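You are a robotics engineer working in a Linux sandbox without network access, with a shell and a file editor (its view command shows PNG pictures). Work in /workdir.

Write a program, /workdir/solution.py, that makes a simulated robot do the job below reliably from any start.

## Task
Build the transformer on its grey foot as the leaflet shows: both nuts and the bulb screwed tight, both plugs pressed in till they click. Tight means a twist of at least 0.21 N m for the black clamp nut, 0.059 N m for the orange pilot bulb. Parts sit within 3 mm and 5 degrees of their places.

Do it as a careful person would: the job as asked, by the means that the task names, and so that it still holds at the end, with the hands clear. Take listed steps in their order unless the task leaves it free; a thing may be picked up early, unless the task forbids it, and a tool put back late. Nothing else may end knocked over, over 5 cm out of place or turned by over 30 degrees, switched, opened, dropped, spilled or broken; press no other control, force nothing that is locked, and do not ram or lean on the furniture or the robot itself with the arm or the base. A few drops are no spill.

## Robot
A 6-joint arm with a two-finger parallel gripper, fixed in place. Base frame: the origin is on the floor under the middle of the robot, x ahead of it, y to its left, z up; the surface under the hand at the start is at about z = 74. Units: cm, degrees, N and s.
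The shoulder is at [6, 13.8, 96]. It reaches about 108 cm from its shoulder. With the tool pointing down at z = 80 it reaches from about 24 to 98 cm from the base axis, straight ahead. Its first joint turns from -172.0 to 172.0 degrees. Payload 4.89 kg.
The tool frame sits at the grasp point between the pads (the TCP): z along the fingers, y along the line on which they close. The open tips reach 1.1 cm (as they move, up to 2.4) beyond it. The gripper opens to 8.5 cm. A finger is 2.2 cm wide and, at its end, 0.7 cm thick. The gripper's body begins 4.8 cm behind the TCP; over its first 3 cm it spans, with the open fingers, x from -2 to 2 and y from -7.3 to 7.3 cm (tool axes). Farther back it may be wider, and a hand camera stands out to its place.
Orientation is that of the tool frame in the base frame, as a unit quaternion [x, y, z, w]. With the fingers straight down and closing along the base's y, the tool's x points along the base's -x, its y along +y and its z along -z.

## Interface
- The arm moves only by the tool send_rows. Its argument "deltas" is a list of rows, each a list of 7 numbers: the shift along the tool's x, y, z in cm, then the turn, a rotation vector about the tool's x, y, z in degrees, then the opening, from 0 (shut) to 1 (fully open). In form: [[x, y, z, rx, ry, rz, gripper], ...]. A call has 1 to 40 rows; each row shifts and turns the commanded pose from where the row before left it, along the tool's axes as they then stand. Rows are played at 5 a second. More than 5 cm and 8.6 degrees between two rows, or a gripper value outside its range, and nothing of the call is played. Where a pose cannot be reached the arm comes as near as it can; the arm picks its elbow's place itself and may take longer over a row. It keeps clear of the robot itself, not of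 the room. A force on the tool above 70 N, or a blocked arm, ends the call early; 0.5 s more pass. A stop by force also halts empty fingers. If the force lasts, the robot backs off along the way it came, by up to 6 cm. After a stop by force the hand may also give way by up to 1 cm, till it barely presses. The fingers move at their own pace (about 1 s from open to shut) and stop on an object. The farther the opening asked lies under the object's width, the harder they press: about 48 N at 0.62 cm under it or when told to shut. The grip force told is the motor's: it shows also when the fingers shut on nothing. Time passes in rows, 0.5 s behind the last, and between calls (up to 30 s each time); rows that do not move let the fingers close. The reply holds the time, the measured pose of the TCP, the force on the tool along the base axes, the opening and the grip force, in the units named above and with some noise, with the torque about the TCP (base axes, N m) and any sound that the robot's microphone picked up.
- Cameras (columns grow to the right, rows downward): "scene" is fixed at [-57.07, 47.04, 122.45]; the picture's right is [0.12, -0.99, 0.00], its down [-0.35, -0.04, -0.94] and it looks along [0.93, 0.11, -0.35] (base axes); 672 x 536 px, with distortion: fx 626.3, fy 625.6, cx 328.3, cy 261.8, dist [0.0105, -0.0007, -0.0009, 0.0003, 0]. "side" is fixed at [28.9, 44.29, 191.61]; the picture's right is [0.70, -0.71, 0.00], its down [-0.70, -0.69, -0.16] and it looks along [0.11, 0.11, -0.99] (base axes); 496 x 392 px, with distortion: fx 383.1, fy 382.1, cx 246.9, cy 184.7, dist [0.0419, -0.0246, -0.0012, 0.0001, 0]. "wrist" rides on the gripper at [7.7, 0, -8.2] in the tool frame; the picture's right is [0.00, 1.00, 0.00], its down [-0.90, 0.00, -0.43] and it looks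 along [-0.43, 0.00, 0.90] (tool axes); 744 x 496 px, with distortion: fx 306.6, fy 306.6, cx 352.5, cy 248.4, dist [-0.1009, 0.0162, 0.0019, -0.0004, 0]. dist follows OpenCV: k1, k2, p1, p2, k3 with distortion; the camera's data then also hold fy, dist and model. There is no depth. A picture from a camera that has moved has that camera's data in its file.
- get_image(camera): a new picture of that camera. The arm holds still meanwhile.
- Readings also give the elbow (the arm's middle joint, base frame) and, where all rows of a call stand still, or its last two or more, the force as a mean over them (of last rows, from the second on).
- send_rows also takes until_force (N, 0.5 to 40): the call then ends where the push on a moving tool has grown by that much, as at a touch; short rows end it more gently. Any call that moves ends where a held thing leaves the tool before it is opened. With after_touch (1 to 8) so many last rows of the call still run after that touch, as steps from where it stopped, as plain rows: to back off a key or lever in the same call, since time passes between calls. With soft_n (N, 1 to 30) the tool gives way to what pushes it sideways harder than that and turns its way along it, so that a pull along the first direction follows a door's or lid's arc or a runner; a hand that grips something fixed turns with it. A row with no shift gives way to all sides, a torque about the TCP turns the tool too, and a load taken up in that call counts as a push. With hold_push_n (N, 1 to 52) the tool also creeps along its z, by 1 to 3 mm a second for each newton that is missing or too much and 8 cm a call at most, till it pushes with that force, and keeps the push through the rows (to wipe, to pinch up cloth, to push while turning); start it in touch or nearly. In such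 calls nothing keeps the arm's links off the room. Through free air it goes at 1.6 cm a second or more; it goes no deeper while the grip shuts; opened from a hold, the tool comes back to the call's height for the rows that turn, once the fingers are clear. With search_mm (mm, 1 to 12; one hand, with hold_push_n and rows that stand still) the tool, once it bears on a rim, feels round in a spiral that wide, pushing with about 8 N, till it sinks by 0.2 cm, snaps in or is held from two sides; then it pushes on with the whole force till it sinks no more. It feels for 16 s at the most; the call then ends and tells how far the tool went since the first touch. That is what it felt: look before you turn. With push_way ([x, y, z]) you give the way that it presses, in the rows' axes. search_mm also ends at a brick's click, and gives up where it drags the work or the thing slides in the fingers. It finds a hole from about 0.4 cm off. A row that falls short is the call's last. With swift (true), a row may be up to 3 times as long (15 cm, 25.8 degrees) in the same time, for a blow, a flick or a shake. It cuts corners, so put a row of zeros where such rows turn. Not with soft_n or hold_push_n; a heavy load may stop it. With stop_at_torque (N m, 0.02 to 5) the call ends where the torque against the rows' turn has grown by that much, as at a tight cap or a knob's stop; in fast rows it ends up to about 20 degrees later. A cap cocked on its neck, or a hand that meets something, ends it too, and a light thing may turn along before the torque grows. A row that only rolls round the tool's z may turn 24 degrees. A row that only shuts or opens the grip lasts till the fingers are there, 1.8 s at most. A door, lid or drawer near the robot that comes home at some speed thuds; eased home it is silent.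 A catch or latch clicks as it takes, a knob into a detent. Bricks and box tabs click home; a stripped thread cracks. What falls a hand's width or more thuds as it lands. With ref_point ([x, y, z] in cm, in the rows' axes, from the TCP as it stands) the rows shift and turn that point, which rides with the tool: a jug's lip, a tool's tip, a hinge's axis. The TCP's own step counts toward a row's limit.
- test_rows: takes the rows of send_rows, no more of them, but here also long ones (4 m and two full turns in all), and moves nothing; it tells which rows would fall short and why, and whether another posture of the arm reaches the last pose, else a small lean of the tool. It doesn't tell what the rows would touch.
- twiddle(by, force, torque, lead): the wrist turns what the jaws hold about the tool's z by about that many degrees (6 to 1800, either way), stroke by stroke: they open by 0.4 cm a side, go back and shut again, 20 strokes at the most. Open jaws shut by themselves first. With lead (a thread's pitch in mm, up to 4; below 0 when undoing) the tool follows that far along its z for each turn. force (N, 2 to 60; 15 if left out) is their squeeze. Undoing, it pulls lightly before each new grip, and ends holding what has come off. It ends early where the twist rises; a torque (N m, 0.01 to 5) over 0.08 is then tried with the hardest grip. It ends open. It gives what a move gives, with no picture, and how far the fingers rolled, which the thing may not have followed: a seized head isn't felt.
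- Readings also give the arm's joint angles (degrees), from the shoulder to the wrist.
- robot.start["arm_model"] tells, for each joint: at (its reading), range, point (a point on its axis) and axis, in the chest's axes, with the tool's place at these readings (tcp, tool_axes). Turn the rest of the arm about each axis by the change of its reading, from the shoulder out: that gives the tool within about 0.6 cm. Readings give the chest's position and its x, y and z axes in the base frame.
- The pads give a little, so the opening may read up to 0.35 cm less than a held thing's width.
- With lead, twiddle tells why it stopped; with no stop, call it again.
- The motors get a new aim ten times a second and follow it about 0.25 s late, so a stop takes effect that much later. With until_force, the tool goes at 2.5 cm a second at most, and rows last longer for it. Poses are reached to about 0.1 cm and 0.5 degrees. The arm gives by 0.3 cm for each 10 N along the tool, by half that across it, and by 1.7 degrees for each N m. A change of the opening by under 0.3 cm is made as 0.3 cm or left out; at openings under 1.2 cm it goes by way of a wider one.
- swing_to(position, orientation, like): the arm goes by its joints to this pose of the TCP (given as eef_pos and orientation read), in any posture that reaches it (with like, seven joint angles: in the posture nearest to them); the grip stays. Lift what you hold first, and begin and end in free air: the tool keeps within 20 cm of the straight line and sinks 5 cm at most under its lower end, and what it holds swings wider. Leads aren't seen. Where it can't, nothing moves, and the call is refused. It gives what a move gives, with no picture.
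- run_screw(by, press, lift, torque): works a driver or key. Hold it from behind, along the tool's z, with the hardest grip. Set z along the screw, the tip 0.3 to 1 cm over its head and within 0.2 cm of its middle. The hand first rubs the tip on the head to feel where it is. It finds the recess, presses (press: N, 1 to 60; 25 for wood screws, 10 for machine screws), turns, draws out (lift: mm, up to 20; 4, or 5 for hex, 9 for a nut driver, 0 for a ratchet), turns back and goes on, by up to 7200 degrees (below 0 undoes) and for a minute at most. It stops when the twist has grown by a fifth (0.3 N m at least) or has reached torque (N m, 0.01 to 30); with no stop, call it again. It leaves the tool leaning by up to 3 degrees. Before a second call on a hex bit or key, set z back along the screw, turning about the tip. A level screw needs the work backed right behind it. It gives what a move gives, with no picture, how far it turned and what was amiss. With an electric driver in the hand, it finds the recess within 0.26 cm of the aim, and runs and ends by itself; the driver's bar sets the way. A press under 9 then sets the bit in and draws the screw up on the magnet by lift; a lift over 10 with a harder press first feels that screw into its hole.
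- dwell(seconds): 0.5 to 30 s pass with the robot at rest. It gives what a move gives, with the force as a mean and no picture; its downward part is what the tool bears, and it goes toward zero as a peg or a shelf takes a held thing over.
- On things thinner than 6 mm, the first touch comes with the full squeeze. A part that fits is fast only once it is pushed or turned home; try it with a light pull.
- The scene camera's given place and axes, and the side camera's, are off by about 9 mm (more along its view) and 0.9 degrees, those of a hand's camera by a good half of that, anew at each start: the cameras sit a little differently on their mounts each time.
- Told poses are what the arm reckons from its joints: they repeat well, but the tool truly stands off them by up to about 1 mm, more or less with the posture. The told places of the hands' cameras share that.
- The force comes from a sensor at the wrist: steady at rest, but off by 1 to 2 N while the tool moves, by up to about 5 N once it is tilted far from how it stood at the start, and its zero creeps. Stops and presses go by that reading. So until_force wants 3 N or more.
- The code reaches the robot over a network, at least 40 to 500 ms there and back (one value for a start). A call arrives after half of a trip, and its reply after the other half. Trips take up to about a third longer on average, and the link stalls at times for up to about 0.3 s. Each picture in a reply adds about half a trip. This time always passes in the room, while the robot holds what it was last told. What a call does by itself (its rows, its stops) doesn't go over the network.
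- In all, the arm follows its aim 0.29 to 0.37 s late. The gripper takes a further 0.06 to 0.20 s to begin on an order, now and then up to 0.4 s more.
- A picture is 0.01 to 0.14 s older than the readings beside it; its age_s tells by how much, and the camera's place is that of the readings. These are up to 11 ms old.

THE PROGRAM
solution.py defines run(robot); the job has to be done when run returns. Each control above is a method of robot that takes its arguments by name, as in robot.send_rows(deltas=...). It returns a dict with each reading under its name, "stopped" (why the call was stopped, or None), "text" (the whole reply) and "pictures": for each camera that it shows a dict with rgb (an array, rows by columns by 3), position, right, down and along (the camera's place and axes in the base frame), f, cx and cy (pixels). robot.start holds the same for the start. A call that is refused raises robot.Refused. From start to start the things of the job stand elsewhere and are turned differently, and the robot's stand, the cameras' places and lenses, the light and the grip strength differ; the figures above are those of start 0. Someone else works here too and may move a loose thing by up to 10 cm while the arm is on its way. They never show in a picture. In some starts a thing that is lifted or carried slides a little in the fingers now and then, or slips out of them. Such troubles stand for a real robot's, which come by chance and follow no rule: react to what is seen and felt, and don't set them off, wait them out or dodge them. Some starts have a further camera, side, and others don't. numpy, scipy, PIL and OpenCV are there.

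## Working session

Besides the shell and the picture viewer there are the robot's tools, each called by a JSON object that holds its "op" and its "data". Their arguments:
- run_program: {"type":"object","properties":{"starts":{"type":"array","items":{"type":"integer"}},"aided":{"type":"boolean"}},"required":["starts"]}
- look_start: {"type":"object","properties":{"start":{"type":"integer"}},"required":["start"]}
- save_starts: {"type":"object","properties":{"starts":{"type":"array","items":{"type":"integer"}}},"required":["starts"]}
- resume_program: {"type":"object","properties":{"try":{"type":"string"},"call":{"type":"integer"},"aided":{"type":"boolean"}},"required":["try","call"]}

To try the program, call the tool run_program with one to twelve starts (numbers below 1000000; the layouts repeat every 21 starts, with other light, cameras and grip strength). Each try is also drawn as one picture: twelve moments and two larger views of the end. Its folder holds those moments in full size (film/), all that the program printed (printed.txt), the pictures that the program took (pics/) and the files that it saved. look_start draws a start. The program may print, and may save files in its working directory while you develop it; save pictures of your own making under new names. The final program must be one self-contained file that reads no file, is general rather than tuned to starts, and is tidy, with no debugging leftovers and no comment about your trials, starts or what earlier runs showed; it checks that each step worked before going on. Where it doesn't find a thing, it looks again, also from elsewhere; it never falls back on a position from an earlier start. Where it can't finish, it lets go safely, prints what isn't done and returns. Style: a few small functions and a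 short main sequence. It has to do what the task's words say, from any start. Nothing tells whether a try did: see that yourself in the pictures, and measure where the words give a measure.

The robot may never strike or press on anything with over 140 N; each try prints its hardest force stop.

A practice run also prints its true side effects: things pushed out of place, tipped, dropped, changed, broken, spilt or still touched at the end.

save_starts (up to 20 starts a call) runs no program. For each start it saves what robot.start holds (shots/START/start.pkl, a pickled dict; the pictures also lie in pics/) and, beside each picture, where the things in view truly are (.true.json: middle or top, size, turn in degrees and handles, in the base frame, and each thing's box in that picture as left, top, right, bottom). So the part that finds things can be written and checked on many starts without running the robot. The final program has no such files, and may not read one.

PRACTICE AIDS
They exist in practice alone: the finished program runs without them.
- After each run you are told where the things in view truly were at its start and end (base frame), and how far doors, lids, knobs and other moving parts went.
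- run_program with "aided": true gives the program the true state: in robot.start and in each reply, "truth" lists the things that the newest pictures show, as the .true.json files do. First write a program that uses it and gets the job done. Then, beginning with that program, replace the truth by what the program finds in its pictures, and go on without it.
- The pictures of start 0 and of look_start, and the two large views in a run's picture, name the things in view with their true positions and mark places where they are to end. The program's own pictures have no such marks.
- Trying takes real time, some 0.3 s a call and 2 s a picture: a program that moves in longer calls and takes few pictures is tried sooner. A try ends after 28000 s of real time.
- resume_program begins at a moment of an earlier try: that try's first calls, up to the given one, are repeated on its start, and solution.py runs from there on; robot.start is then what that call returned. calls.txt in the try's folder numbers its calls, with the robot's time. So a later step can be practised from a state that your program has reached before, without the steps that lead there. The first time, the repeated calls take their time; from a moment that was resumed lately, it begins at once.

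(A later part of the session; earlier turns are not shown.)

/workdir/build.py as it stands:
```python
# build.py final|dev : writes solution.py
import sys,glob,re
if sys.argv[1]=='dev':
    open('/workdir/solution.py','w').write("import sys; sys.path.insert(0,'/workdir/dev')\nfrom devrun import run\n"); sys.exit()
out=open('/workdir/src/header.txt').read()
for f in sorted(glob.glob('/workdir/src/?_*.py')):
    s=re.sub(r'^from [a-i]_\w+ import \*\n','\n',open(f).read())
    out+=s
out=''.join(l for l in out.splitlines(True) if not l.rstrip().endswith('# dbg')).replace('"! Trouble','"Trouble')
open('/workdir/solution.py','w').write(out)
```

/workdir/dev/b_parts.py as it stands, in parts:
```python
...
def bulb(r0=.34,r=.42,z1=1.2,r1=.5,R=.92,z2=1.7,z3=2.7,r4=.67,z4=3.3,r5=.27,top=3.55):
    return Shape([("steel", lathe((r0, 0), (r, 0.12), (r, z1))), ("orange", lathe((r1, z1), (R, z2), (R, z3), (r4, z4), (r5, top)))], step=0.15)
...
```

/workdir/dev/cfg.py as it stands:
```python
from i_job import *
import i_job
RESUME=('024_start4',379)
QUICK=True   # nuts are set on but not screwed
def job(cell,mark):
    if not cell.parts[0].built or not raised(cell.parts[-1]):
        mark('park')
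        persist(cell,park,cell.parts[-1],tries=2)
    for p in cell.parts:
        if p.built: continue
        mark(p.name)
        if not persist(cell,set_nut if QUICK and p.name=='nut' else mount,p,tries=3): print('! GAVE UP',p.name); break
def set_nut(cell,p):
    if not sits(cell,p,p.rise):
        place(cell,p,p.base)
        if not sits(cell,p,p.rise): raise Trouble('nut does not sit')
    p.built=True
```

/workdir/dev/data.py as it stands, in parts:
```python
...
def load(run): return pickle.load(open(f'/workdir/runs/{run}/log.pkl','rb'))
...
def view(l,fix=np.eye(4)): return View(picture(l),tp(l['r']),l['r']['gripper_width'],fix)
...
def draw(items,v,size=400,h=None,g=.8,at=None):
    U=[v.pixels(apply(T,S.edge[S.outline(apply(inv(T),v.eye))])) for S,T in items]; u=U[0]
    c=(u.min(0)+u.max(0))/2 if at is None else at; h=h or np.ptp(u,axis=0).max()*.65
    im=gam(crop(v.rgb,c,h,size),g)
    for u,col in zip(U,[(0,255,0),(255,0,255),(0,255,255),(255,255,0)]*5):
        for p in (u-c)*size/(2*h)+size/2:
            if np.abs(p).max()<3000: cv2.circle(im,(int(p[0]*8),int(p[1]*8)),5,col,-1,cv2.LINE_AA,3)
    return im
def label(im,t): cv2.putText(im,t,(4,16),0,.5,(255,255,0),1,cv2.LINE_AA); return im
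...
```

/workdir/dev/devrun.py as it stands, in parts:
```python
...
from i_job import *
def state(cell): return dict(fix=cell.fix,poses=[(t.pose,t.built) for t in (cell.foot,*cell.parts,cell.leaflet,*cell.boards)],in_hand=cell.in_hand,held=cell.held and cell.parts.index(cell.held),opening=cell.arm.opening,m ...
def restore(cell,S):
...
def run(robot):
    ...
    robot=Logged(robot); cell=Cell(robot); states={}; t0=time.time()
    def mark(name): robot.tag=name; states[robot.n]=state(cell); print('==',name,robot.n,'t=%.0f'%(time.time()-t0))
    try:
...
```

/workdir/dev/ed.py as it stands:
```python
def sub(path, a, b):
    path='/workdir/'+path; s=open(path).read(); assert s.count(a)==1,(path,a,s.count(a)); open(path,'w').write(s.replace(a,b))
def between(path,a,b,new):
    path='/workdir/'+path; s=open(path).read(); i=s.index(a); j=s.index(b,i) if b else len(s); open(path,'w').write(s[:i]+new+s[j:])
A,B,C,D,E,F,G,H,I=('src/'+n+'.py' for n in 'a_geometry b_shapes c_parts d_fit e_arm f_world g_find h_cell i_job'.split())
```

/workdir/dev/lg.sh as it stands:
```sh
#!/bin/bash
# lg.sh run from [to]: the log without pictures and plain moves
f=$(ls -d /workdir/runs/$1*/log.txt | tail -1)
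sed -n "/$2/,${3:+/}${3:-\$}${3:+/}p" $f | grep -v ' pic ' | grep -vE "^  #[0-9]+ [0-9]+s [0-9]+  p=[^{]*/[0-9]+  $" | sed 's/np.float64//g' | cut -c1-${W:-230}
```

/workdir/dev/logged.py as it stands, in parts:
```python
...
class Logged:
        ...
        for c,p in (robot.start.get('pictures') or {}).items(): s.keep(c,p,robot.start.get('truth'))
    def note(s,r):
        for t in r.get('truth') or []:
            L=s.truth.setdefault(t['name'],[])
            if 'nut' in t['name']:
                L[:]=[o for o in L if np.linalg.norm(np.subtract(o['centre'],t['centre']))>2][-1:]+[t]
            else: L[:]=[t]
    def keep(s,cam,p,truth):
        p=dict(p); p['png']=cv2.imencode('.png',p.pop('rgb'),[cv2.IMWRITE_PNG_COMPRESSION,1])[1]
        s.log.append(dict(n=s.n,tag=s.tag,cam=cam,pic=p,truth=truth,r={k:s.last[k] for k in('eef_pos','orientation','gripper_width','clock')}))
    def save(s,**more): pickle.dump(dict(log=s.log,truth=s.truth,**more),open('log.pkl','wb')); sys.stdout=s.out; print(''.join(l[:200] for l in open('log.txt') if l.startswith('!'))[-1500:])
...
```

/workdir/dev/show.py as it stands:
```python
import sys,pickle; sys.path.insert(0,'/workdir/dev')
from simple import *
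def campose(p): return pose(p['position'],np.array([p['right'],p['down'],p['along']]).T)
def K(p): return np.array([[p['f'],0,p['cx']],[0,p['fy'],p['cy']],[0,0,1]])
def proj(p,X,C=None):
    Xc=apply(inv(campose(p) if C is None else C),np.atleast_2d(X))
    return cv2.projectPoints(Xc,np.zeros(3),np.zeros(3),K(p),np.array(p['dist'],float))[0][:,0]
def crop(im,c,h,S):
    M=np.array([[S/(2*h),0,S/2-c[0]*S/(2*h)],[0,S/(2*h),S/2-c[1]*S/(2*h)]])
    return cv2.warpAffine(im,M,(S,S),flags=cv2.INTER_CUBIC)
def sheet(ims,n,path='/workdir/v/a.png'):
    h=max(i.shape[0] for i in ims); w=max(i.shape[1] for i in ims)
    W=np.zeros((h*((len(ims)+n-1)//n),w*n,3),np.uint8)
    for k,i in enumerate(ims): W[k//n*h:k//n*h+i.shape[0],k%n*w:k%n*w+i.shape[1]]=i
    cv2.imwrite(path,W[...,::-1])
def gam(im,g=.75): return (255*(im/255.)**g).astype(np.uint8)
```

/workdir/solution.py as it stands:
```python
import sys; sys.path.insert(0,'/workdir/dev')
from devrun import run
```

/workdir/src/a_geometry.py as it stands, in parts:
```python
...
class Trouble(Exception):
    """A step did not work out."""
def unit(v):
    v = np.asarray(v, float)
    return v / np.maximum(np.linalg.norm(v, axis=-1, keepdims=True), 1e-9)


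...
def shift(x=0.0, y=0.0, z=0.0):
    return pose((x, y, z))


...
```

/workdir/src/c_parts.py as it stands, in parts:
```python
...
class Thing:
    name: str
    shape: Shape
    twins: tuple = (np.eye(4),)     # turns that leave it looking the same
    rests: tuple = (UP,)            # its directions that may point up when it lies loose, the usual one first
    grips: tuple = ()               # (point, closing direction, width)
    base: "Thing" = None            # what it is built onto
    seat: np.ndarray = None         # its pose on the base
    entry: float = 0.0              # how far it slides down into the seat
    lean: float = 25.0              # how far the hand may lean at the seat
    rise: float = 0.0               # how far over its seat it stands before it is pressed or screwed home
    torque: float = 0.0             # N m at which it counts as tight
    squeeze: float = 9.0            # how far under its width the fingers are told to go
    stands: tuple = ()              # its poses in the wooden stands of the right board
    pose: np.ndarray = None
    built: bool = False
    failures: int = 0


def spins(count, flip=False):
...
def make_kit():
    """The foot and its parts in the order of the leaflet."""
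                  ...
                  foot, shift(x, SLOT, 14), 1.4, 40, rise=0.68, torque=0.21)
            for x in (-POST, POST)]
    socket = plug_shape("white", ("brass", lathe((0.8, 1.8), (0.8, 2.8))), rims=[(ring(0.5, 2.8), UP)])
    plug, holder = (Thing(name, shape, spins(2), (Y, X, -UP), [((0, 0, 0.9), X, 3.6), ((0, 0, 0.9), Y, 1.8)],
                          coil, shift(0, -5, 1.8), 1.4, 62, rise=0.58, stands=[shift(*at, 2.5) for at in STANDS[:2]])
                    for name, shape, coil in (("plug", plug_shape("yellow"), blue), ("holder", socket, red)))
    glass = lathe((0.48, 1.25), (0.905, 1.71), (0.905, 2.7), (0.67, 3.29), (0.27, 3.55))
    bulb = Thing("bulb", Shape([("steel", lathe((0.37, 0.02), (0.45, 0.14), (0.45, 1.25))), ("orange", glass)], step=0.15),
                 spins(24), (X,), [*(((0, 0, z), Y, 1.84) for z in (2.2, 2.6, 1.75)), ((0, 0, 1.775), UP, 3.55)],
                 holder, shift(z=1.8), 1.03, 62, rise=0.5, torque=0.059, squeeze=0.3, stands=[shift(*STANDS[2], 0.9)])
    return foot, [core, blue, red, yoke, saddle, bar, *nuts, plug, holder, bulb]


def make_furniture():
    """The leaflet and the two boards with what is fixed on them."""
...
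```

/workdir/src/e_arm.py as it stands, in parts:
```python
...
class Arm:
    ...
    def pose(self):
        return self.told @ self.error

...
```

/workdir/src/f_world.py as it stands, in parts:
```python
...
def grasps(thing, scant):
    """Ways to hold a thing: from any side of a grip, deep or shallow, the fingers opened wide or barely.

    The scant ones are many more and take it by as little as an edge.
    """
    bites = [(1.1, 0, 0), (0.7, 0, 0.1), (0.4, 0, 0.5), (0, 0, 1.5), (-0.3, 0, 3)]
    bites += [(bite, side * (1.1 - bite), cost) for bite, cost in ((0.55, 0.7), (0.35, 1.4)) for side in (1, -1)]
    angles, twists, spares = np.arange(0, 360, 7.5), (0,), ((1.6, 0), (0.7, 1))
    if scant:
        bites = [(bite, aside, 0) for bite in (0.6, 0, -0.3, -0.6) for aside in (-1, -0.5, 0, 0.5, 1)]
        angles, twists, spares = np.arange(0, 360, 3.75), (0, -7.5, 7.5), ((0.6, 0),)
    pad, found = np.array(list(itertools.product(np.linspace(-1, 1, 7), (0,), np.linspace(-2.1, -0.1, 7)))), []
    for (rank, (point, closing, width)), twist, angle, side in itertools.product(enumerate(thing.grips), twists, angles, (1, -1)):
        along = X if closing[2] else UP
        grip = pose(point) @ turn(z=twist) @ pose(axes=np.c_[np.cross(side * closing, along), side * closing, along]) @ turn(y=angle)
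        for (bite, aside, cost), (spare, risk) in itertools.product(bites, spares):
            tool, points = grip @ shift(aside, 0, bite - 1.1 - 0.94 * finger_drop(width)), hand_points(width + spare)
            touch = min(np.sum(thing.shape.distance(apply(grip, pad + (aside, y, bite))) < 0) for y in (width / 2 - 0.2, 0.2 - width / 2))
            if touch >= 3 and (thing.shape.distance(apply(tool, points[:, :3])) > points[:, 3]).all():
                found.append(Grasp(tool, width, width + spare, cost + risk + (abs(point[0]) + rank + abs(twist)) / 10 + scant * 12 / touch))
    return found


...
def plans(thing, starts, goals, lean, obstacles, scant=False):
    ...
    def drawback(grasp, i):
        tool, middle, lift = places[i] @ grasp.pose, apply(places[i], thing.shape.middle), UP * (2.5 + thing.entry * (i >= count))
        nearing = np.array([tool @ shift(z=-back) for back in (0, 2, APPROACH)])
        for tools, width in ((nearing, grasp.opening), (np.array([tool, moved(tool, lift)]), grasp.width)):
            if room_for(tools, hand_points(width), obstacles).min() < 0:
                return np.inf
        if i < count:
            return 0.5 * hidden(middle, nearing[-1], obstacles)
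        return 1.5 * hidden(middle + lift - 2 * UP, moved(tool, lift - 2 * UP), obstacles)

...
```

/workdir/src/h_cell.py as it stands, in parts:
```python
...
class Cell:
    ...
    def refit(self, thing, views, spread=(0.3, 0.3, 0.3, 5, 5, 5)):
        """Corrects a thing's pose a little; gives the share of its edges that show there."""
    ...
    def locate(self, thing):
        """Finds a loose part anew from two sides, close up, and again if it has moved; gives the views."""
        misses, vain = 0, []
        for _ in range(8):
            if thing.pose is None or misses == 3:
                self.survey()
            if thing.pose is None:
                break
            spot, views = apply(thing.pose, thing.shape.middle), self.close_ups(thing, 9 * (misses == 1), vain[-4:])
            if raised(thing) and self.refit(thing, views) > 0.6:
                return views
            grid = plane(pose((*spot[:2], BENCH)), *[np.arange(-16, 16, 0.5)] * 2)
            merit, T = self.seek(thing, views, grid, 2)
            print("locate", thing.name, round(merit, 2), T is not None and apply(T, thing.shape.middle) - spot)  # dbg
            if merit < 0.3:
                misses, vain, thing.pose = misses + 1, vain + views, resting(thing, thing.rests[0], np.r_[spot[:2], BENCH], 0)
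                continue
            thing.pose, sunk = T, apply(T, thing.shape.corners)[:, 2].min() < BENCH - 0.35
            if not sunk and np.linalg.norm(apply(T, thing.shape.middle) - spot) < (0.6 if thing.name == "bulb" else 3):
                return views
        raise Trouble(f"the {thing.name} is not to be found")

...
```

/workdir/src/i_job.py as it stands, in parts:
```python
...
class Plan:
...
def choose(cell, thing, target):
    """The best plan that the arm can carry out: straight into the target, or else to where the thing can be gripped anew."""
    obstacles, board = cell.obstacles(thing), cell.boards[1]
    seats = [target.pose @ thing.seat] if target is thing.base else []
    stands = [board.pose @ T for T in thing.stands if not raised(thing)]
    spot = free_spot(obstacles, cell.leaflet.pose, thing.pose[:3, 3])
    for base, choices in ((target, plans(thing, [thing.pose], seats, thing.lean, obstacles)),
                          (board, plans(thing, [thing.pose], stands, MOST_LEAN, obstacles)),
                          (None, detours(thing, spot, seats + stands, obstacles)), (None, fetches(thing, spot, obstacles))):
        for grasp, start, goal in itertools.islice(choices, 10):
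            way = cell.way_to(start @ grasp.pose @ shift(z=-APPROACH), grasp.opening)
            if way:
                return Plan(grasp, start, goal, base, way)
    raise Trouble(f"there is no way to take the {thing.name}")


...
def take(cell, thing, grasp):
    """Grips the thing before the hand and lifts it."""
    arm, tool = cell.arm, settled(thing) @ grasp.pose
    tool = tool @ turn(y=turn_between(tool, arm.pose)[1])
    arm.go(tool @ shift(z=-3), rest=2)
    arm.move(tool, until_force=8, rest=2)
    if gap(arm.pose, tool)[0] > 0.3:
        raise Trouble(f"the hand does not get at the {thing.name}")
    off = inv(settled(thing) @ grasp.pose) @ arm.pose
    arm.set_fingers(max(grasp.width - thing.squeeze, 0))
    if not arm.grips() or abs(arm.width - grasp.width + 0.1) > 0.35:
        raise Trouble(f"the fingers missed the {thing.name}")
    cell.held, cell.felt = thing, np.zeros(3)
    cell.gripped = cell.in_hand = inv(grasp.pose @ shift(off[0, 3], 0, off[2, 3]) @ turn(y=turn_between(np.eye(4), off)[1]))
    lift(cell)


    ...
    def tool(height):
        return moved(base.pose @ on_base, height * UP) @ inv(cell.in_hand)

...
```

View /workdir/v/a.png

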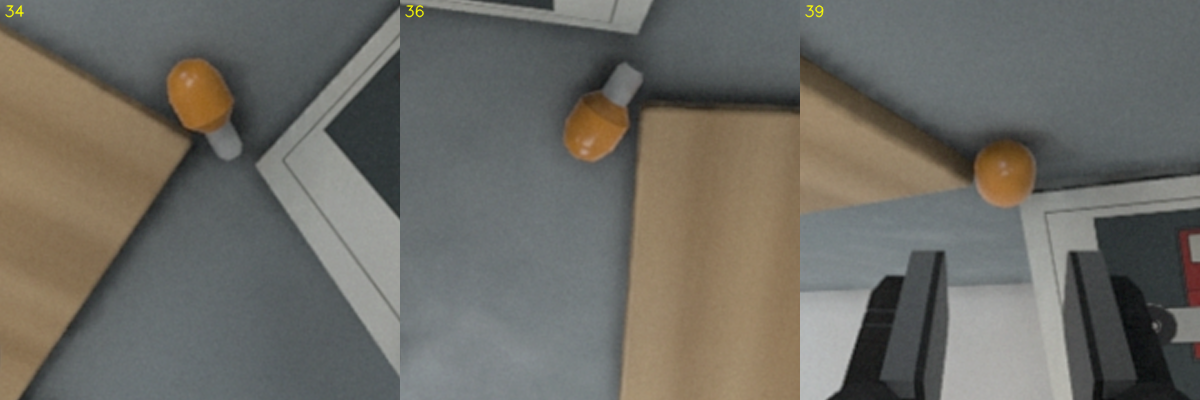

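```bash
cd /workdir/dev && python - <<'EOF'
from ed import *
sub(F,'''    pad, found = np.array(list(itertools.product(np.linspace(-1, 1, 7), (0,), np.linspace(-2.1, -0.1, 7)))), []
''','''    pad = np.array(list(itertools.product(np.linspace(-0.95, 0.95, 11), (0,), np.linspace(-2.05, -0.15, 11))))
    dent, found = min(0.2, thing.squeeze / 4), []
''')
sub(F,'for y in (width / 2 - 0.2, 0.2 - width / 2))','for y in (width / 2 - dent, dent - width / 2))')
sub(F,'if touch >= 3 and','if touch >= (7 if scant else 11) and')
sub(F,'scant * 12 / touch','scant * 36 / touch')
sub(F,'''        nearing = np.array(''','''        if any(np.linalg.norm(tool[:3, 3] - place) < 0.7 for place in thing.missed):
            return np.inf
        nearing = np.array(''')
sub(C,'    failures: int = 0\n','    failures: int = 0\n    missed: tuple = ()              # places of the tool from which it could not be gripped\n')
sub(C,'((0, 0, z), Y, 1.84)','((0, 0, z), Y, 1.8)')
sub(C,'squeeze=0.3','squeeze=0.28')
sub(I,'''    raise Trouble(f"there is no way to take''','''    thing.missed = ()
    raise Trouble(f"there is no way to take''')
sub(I,'''    arm.go(tool @ shift(z=-3), rest=2)
''','''    thing.missed += (tool[:3, 3],)
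    arm.go(tool @ shift(z=-3), rest=2)
''')
sub(I,'cell.held, cell.felt = thing, np.zeros(3)\n','cell.held, cell.felt, thing.missed = thing, np.zeros(3), ()\n')
sub('dev/logged.py',"truth=truth,r={","truth=truth,state=s.state(),r={")
sub('dev/logged.py',"    def note(s,r):","    state=staticmethod(lambda:None)\n    def note(s,r):")
sub('dev/devrun.py',"    def mark(name)","    robot.state=lambda:state(cell)\n    def mark(name)")
sub('dev/devrun.py',"in_hand=cell.in_hand,","in_hand=cell.in_hand,gripped=cell.gripped,")
EOF
cat mkworlds.py; ./lg.sh 027_start2 "== bulb" | cut -c1-170 | head -24; ./lg.sh 027_start12 "== park" "== core" | grep -A3 "^take" | cut -c1-170 | head -5; grep -h "^take bulb" ../runs/02[5-7]*/log.txt | grep holder | cut -c10-120
```

```text
# collects start poses (found by the program) per layout into worlds.pkl
from data import *
import glob,os
W=pickle.load(open('worlds.pkl','rb')) if os.path.exists('worlds.pkl') else {}
if not W:
  C=pickle.load(open('close.pkl','rb'))
  for run,o in C.items():
    D=load(run); cell=Cell(Fake); tr=truth_of(D,cell); P=[o['foot'],*o['parts']]
    for k,th in enumerate(cell.parts):
        if P[k+1] is None and th in tr: P[k+1]=rough(th,tr[th])
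    P+=[rough(t,tr[t]) if t in tr else None for t in (cell.leaflet,*cell.boards)]
    W[int(run.split('start')[1])%21]=P
for d in sorted(glob.glob('/workdir/runs/0[2-9]*/log.pkl')):
    L=int(d.split('start')[1].split('/')[0])%21
    if ('seen',d) in W: continue
    W['seen',d]=1; S=pickle.load(open(d,'rb')).get('states')
    if S and min(S)<60 and all(p is not None for p,_ in S[min(S)]['poses']): W[L]=[p for p,_ in S[min(S)]['poses']]
pickle.dump(W,open('worlds.pkl','wb')); print({k:[i for i,p in enumerate(v) if p is None] for k,v in W.items() if isinstance(k,int)})
== bulb 361 t=749
locate bulb 0.81 [-0.13  0.31  0.06]
take bulb shift [0.27 6.86] [0.73 0.71] lean 16.0 grasp [-0.44  0.    3.85] [0. 1. 0.] [ 0.26  0.   -0.97] 3.4 holder
  #370 766s 3 until_force=8 p=100.06 -9.84 78.72 F=0.3 -0.0 0.6 M=-0.04 0.02 -0.02 w=3.47/0 q3=34.0/34.0  
  #371 768s 2  p=100.06 -9.84 78.73 F=0.3 -0.1 0.6 M=-0.04 0.09 -0.01 w=1.83/16 q3=34.0/34.0  
  #372 769s 4  p=100.10 -9.84 82.27 F=0.6 -0.1 -0.3 M=-0.03 0.10 -0.03 w=1.83/17 q3=32.7/32.6  
   slid? 0.36 0.48
   held [-0.01  0.02 -0.01] [ 0.01  0.03 -0.  ] 0.36
      base [-0.    0.02 -0.  ] [-0.  -0.   0.1] 0.92
  #376 779s 20 until_force=4 p=73.45 22.64 86.07 F=-0.2 -0.2 0.5 M=-0.04 0.06 -0.03 w=1.83/17 stopped in row 18: touch 
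   felt [ 0.29 -0.   -0.45]
   slid? 0.44 0.53
   held [ 0.   -0.03  0.  ] [ 0.03 -0.01 -0.01] 0.44
      base [-0.01  0.01 -0.  ] [ 0.   -0.    0.01] 0.91
  #381 785s 8 until_force=7 p=74.11 23.31 85.84 F=-0.7 -1.3 1.0 M=-0.07 0.10 -0.01 w=1.77/21 stopped in row 5: touch 
down to 0.32
  #382 802s 3 hold_push_n=12 search_mm=3 p=73.96 23.09 85.57 F=-0.7 -0.5 8.0 M=0.12 0.06 -0.01 w=1.71/20  {'the tool went since the first touch': [-0.19, -0.24, -0.25]}
searched to 0.05
sits bulb [ 0.07 -0.1   0.55] [ 0.59 -0.19  0.15] 0.95
  #392 815s 3 until_force=8 p=74.35 23.19 86.18 F=-0.2 0.3 0.4 M=-0.06 -0.01 0.00 w=3.01/0  
  #393 888s twiddle by=1080 force=20 torque=0.07965 lead=1.2 p=74.32 23.18 85.78 F=-0.1 0.5 0.3 M=-0.07 -0.02 -0.01 w=2.64/0 the twist at the wrist rose to the torque ask
   twist 0.14 2
sits bulb [ 0.02 -0.17 -0.08] [ 0.59 -0.19  0.15] 0.87
off nominal [ 0.13 -0.07  0.02]
take bulb shift [0.06 1.57] [0.84 0.86] lean 29.0 grasp [-2.35  0.    3.96] [0. 1. 0.] [ 0.87  0.   -0.5 ] 3.4 board
  #48 125s 3  p=65.85 46.39 80.04 F=1.3 -0.0 -0.1 M=0.08 0.17 -0.04 w=3.41/0 q3=33.0/32.8  
  #49 127s 3 until_force=8 p=64.73 45.45 77.38 F=0.7 0.1 0.3 M=0.03 0.07 0.00 w=3.41/0  
! Trouble: the fingers missed the bulb.
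--
 shift [0.01 0.  ] [0.81 0.68] lean 22.0 grasp [-0.5   0.    3.81] [0. 1. 0.] [ 0.38  0.   -0.92] 3.4 holder
 shift [0.02 0.  ] [0.68 0.64] lean 23.0 grasp [-0.65  0.    4.18] [0. 1. 0.] [ 0.38  0.   -0.92] 3.4 holder
 shift [0.02 0.  ] [0.87 0.8 ] lean 7.0 grasp [-0.22  0.    3.9 ] [0. 1. 0.] [ 0.13  0.   -0.99] 3.4 holder
 shift [0.01 0.  ] [0.95 0.9 ] lean 0.0 grasp [-0.    0.    3.91] [0. 1. 0.] [ 0.  0. -1.] 3.4 holder
 shift [0.03 0.55] [0.93 0.81] lean 44.0 grasp [1.92 0.   4.52] [0. 1. 0.] [-0.71  0.   -0.71] 2.5 holder
 shift [0.03 3.15] [0.96 0.9 ] lean 29.0 grasp [-2.35  0.    3.96] [ 0. -1.  0.] [ 0.87  0.   -0.5 ] 2.5 holder
 shift [0.03 2.98] [0.87 0.88] lean 43.0 grasp [1.92 0.   4.52] [0. 1. 0.] [-0.71  0.   -0.71] 2.5 holder
 shift [0.03 0.  ] [0.79 0.64] lean 15.0 grasp [0.34 0.   3.87] [ 0. -1.  0.] [-0.26  0.   -0.97] 3.4 holder
 shift [0.27 6.86] [0.73 0.71] lean 16.0 grasp [-0.44  0.    3.85] [0. 1. 0.] [ 0.26  0.   -0.97] 3.4 holder
 shift [0.03 0.  ] [0.86 0.83] lean 0.0 grasp [-0.    0.    3.91] [0. 1. 0.] [ 0.  0. -1.] 3.4 holder
```

```bash
cd /workdir/dev && cat > t.py <<'EOF'
from data import *
def pic(run,n):
    D=load(run); fix=list(D['states'].values())[-1]['fix']
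    return view(min((l for l in D['log'] if l['cam']=='wrist'),key=lambda l:abs(l['n']-n)),fix),D
foot,parts=make_kit(); bulb=parts[-1]
def G(p,y,z): y,z=unit(y),unit(z); return inv(pose(p,np.c_[np.cross(y,z),y,z]))
ims=[]
for run,n,g in (('027_start2',374,G([-.44,0,3.85],[0,1,0],[.26,0,-.97])),('027_start2',378,G([-.44,0,3.85],[0,1,0],[.26,0,-.97]))):
    v,D=pic(run,n); ims.append(label(draw([(bulb.shape,v.tool@g)],v),str(n)))
for n in (72,363,365,368):
    v,D=pic('027_start2',n); S=D['states'][361]; b=S['poses'][-1][0]
    ims.append(label(draw([(bulb.shape,S['poses'][11][0]),(make_furniture()[2].shape,b)],v,h=50),str(n)))
sheet(ims,3)
EOF
OMP_NUM_THREADS=1 python t.py;  ./lg.sh 027_start2 "== park" "== core" | tail -14 | cut -c1-210
```

```text
  #56 153s 3 until_force=8 p=68.20 -11.10 76.53 F=1.2 -2.3 -0.8 M=0.18 0.05 0.25 w=3.47/0  
   held [-0.    0.03  0.01] [-0.03 -0.05  0.02] 0.76
      base [0.44 0.04 0.02] [-0.02 -0.1  -0.3 ] 0.6
  #62 167s 20 until_force=4 p=98.90 -10.81 79.54 F=1.0 -0.4 2.1 M=0.03 0.25 0.00 w=1.8/16 stopped in row 14: touch 
   felt [-0.15  0.    0.27]
   held [ 0.01 -0.    0.  ] [ 0.    0.02 -0.  ] 0.65
      base [-0.03  0.02  0.02] [ 0.   -0.1   0.08] 0.61
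  #67 173s 10 until_force=7 p=98.92 -10.22 79.50 F=1.2 -1.0 1.5 M=0.07 0.18 0.02 w=1.8/17 stopped in row 7: touch 
down to 0.95
  #68 186s 3 hold_push_n=12 search_mm=3 p=99.11 -10.12 78.46 F=1.3 -0.9 8.5 M=0.01 0.20 0.00 w=1.71/21 stopped in row 3: it sank and bears again, or is held from two sides {'the tool went since the first touch'
searched to -0.06
  #71 192s 9  p=99.96 -6.91 85.41 F=0.3 -0.5 1.5 M=0.06 0.13 -0.05 w=2.64/0 q3=30.7/30.8  
locate bulb 0.75 [-0.4   0.2   0.16]
== core 74 t=232
```

View /workdir/v/a.png

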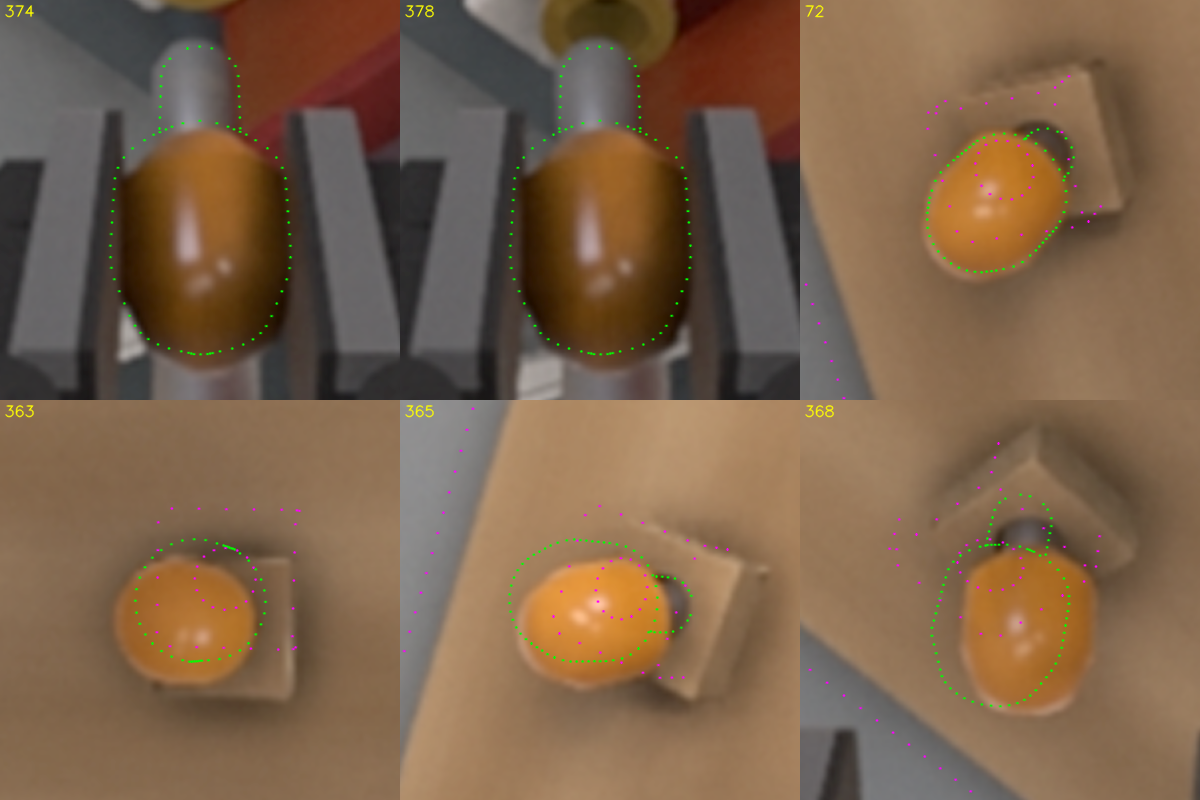

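```bash
cd /workdir/dev && python - <<'EOF'
from ed import *
sub(H,'''(0.6 if thing.name == "bulb" else 3):
                return views''','''(0.6 if thing.name == "bulb" else 3):
                self.refit(thing, views)
                return views''')
EOF
OMP_NUM_THREADS=1 python mkworlds.py; (OMP_NUM_THREADS=1 timeout 560 python sim.py 10 2 0 3 4 6 > /tmp/s1.txt 2>&1 &  OMP_NUM_THREADS=1 timeout 560 python sim.py 12 13 16 17 18 1 > /tmp/s2.txt 2>&1; wait); cat /tmp/s1.txt /tmp/s2.txt
```

```text
{1: [], 17: [], 3: [], 5: [], 9: [], 11: [], 13: [], 16: [], 18: [], 0: [], 2: [], 4: [], 6: [], 7: [], 8: [], 10: [], 12: []}
L10 |park B4/7c1.7(18s) S45/45 |core 0/0 |blue 1/0 |red  0/0 |yoke 0/0 |sadd 1/0 |bar 2/0 |nut 1/0 |nut 12/30c0.8 |plug 37/52c3.0 |hold 52/45c1.5 |bulb 0/0
L2 |park B12/0c1.7(21s) S60/30c1.4 |core 0/0 |blue 1/0 |red  8/0 |yoke 0/0 |sadd 6/7 |bar 13/0 |nut 0/0 |nut B52/34c2.6(19s)q19 60/30 |plug 47/45c3.0 |hold B26/8(4s) 45/45c1.5 |bulb 15/15
L0 |park S53/37c1.4(10s) |core 0/0 |blue 0/0 |red  6/7 |yoke 2/0 |sadd B16/15c1.5 0/0 |bar 3/0 |nut 1/0 |nut 0/0 |plug 46/45c1.5 |hold B1/0(6s) 45/45c1.5 |bulb 0/0
L3 |park S46/45c2.5(14s) |core 0/0 |blue 0/0 |red  0/0 |yoke 0/0 |sadd 19/0c1.5 |bar 2/0 |nut 1/0 |nut 7/8 |plug 51/45c1.5 |hold B32/34c3.0(14s)q20 60/30c1.5 |bulb 7/8
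L4 |park S53/37c1.4(5s) |core 1/0 |blue 4/8 |red  B31/30q18 0/0 |yoke 1/0 |sadd 2/0 |bar 2/0 |nut 1/0 |nut 1/0 |plug B1/0 60/30c1.5 |hold B45/45c1.7(14s)q12 60/30c1.5 |bulb 22/22
L6 |park S52/38c1.4 |core 0/0 |blue 8/0 |red  0/0 |yoke 2/0 |sadd 19/0c1.5 |bar 3/0 |nut 1/0 |nut 29/30c1.5q14 |plug B1/0(5s) 60/30c1.5 |hold B1/0 60/30c1.5 |bulb 23/23
L12 |park B17/7c1.7(24s) S37/52 |core 0/0 |blue 0/0 |red  8/7 |yoke 1/0 |sadd 1/0 |bar 2/0 |nut 14/15 |nut 1/0 |plug 47/45c1.5 |hold 48/45c1.5 |bulb 15/15q19
L13 |park S49/38c0.8(6s) |core 22/22 |blue 1/0 |red  1/0 |yoke 3/0c1.5 |sadd 21/0c1.5 |bar 1/0 |nut 1/0 |nut 2/0 |plug 67/23c1.4 |hold B0/0(4s) 45/45c1.5 |bulb 0/0
L16 |park S51/38c1.4 |core 0/0 |blue 0/0 |red  B38/38(4s)q20 0/0 |yoke 1/0 |sadd 2/0 |bar 1/0 |nut 38/38c0.8 |nut 12/7 |plug 53/38c1.5 |hold B15/0(5s) 45/45c1.5 |bulb 8/8
L17 |park S45/45c1.5(13s) |core B37/52c1.1 0/0 |blue B7/8(8s) 0/0 |red  0/0 |yoke 7/0 |sadd 2/0 |bar 3/0 |nut 29/37c3.1q15 |nut B53/52c3.1q16 0/0 |plug 45/45c1.5 |hold B1/0(7s) 45/45c1.5 |bulb 0/0
L18 |park S52/38c1.4(11s) |core 0/0 |blue B23/23 0/0 |red  8/0 |yoke 22/0c1.5 |sadd 3/0 |bar 0/0 |nut 1/0 |nut 1/0 |plug 53/37c3.0 |hold B1/0c3.0(7s) 45/45c1.5 |bulb 0/0
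L1 |park S44/45c1.4(12s) |core 0/0 |blue 0/0 |red  12/0 |yoke 0/0 |sadd 1/0 |bar 3/0 |nut 1/0 |nut 1/0 |plug S46/45c4.0 8/7 |hold S40/53c3.0 0/0 |bulb 0/0
```

```bash
cd /workdir && ls && wc -l src/* && cat build.py && cat dev/cfg.py && cat dev/devrun.py
```

```text
build.py
dev
pics
runs
shots
solution.py
src
start0
truth.py
v
      0 src/__pycache__
     87 src/a_geometry.py
    152 src/b_shapes.py
    100 src/c_parts.py
    134 src/d_fit.py
    118 src/e_arm.py
    227 src/f_world.py
    225 src/g_find.py
    201 src/h_cell.py
      5 src/header.txt
    369 src/i_job.py
   1618 totalwc: src/__pycache__: Is a directory
```

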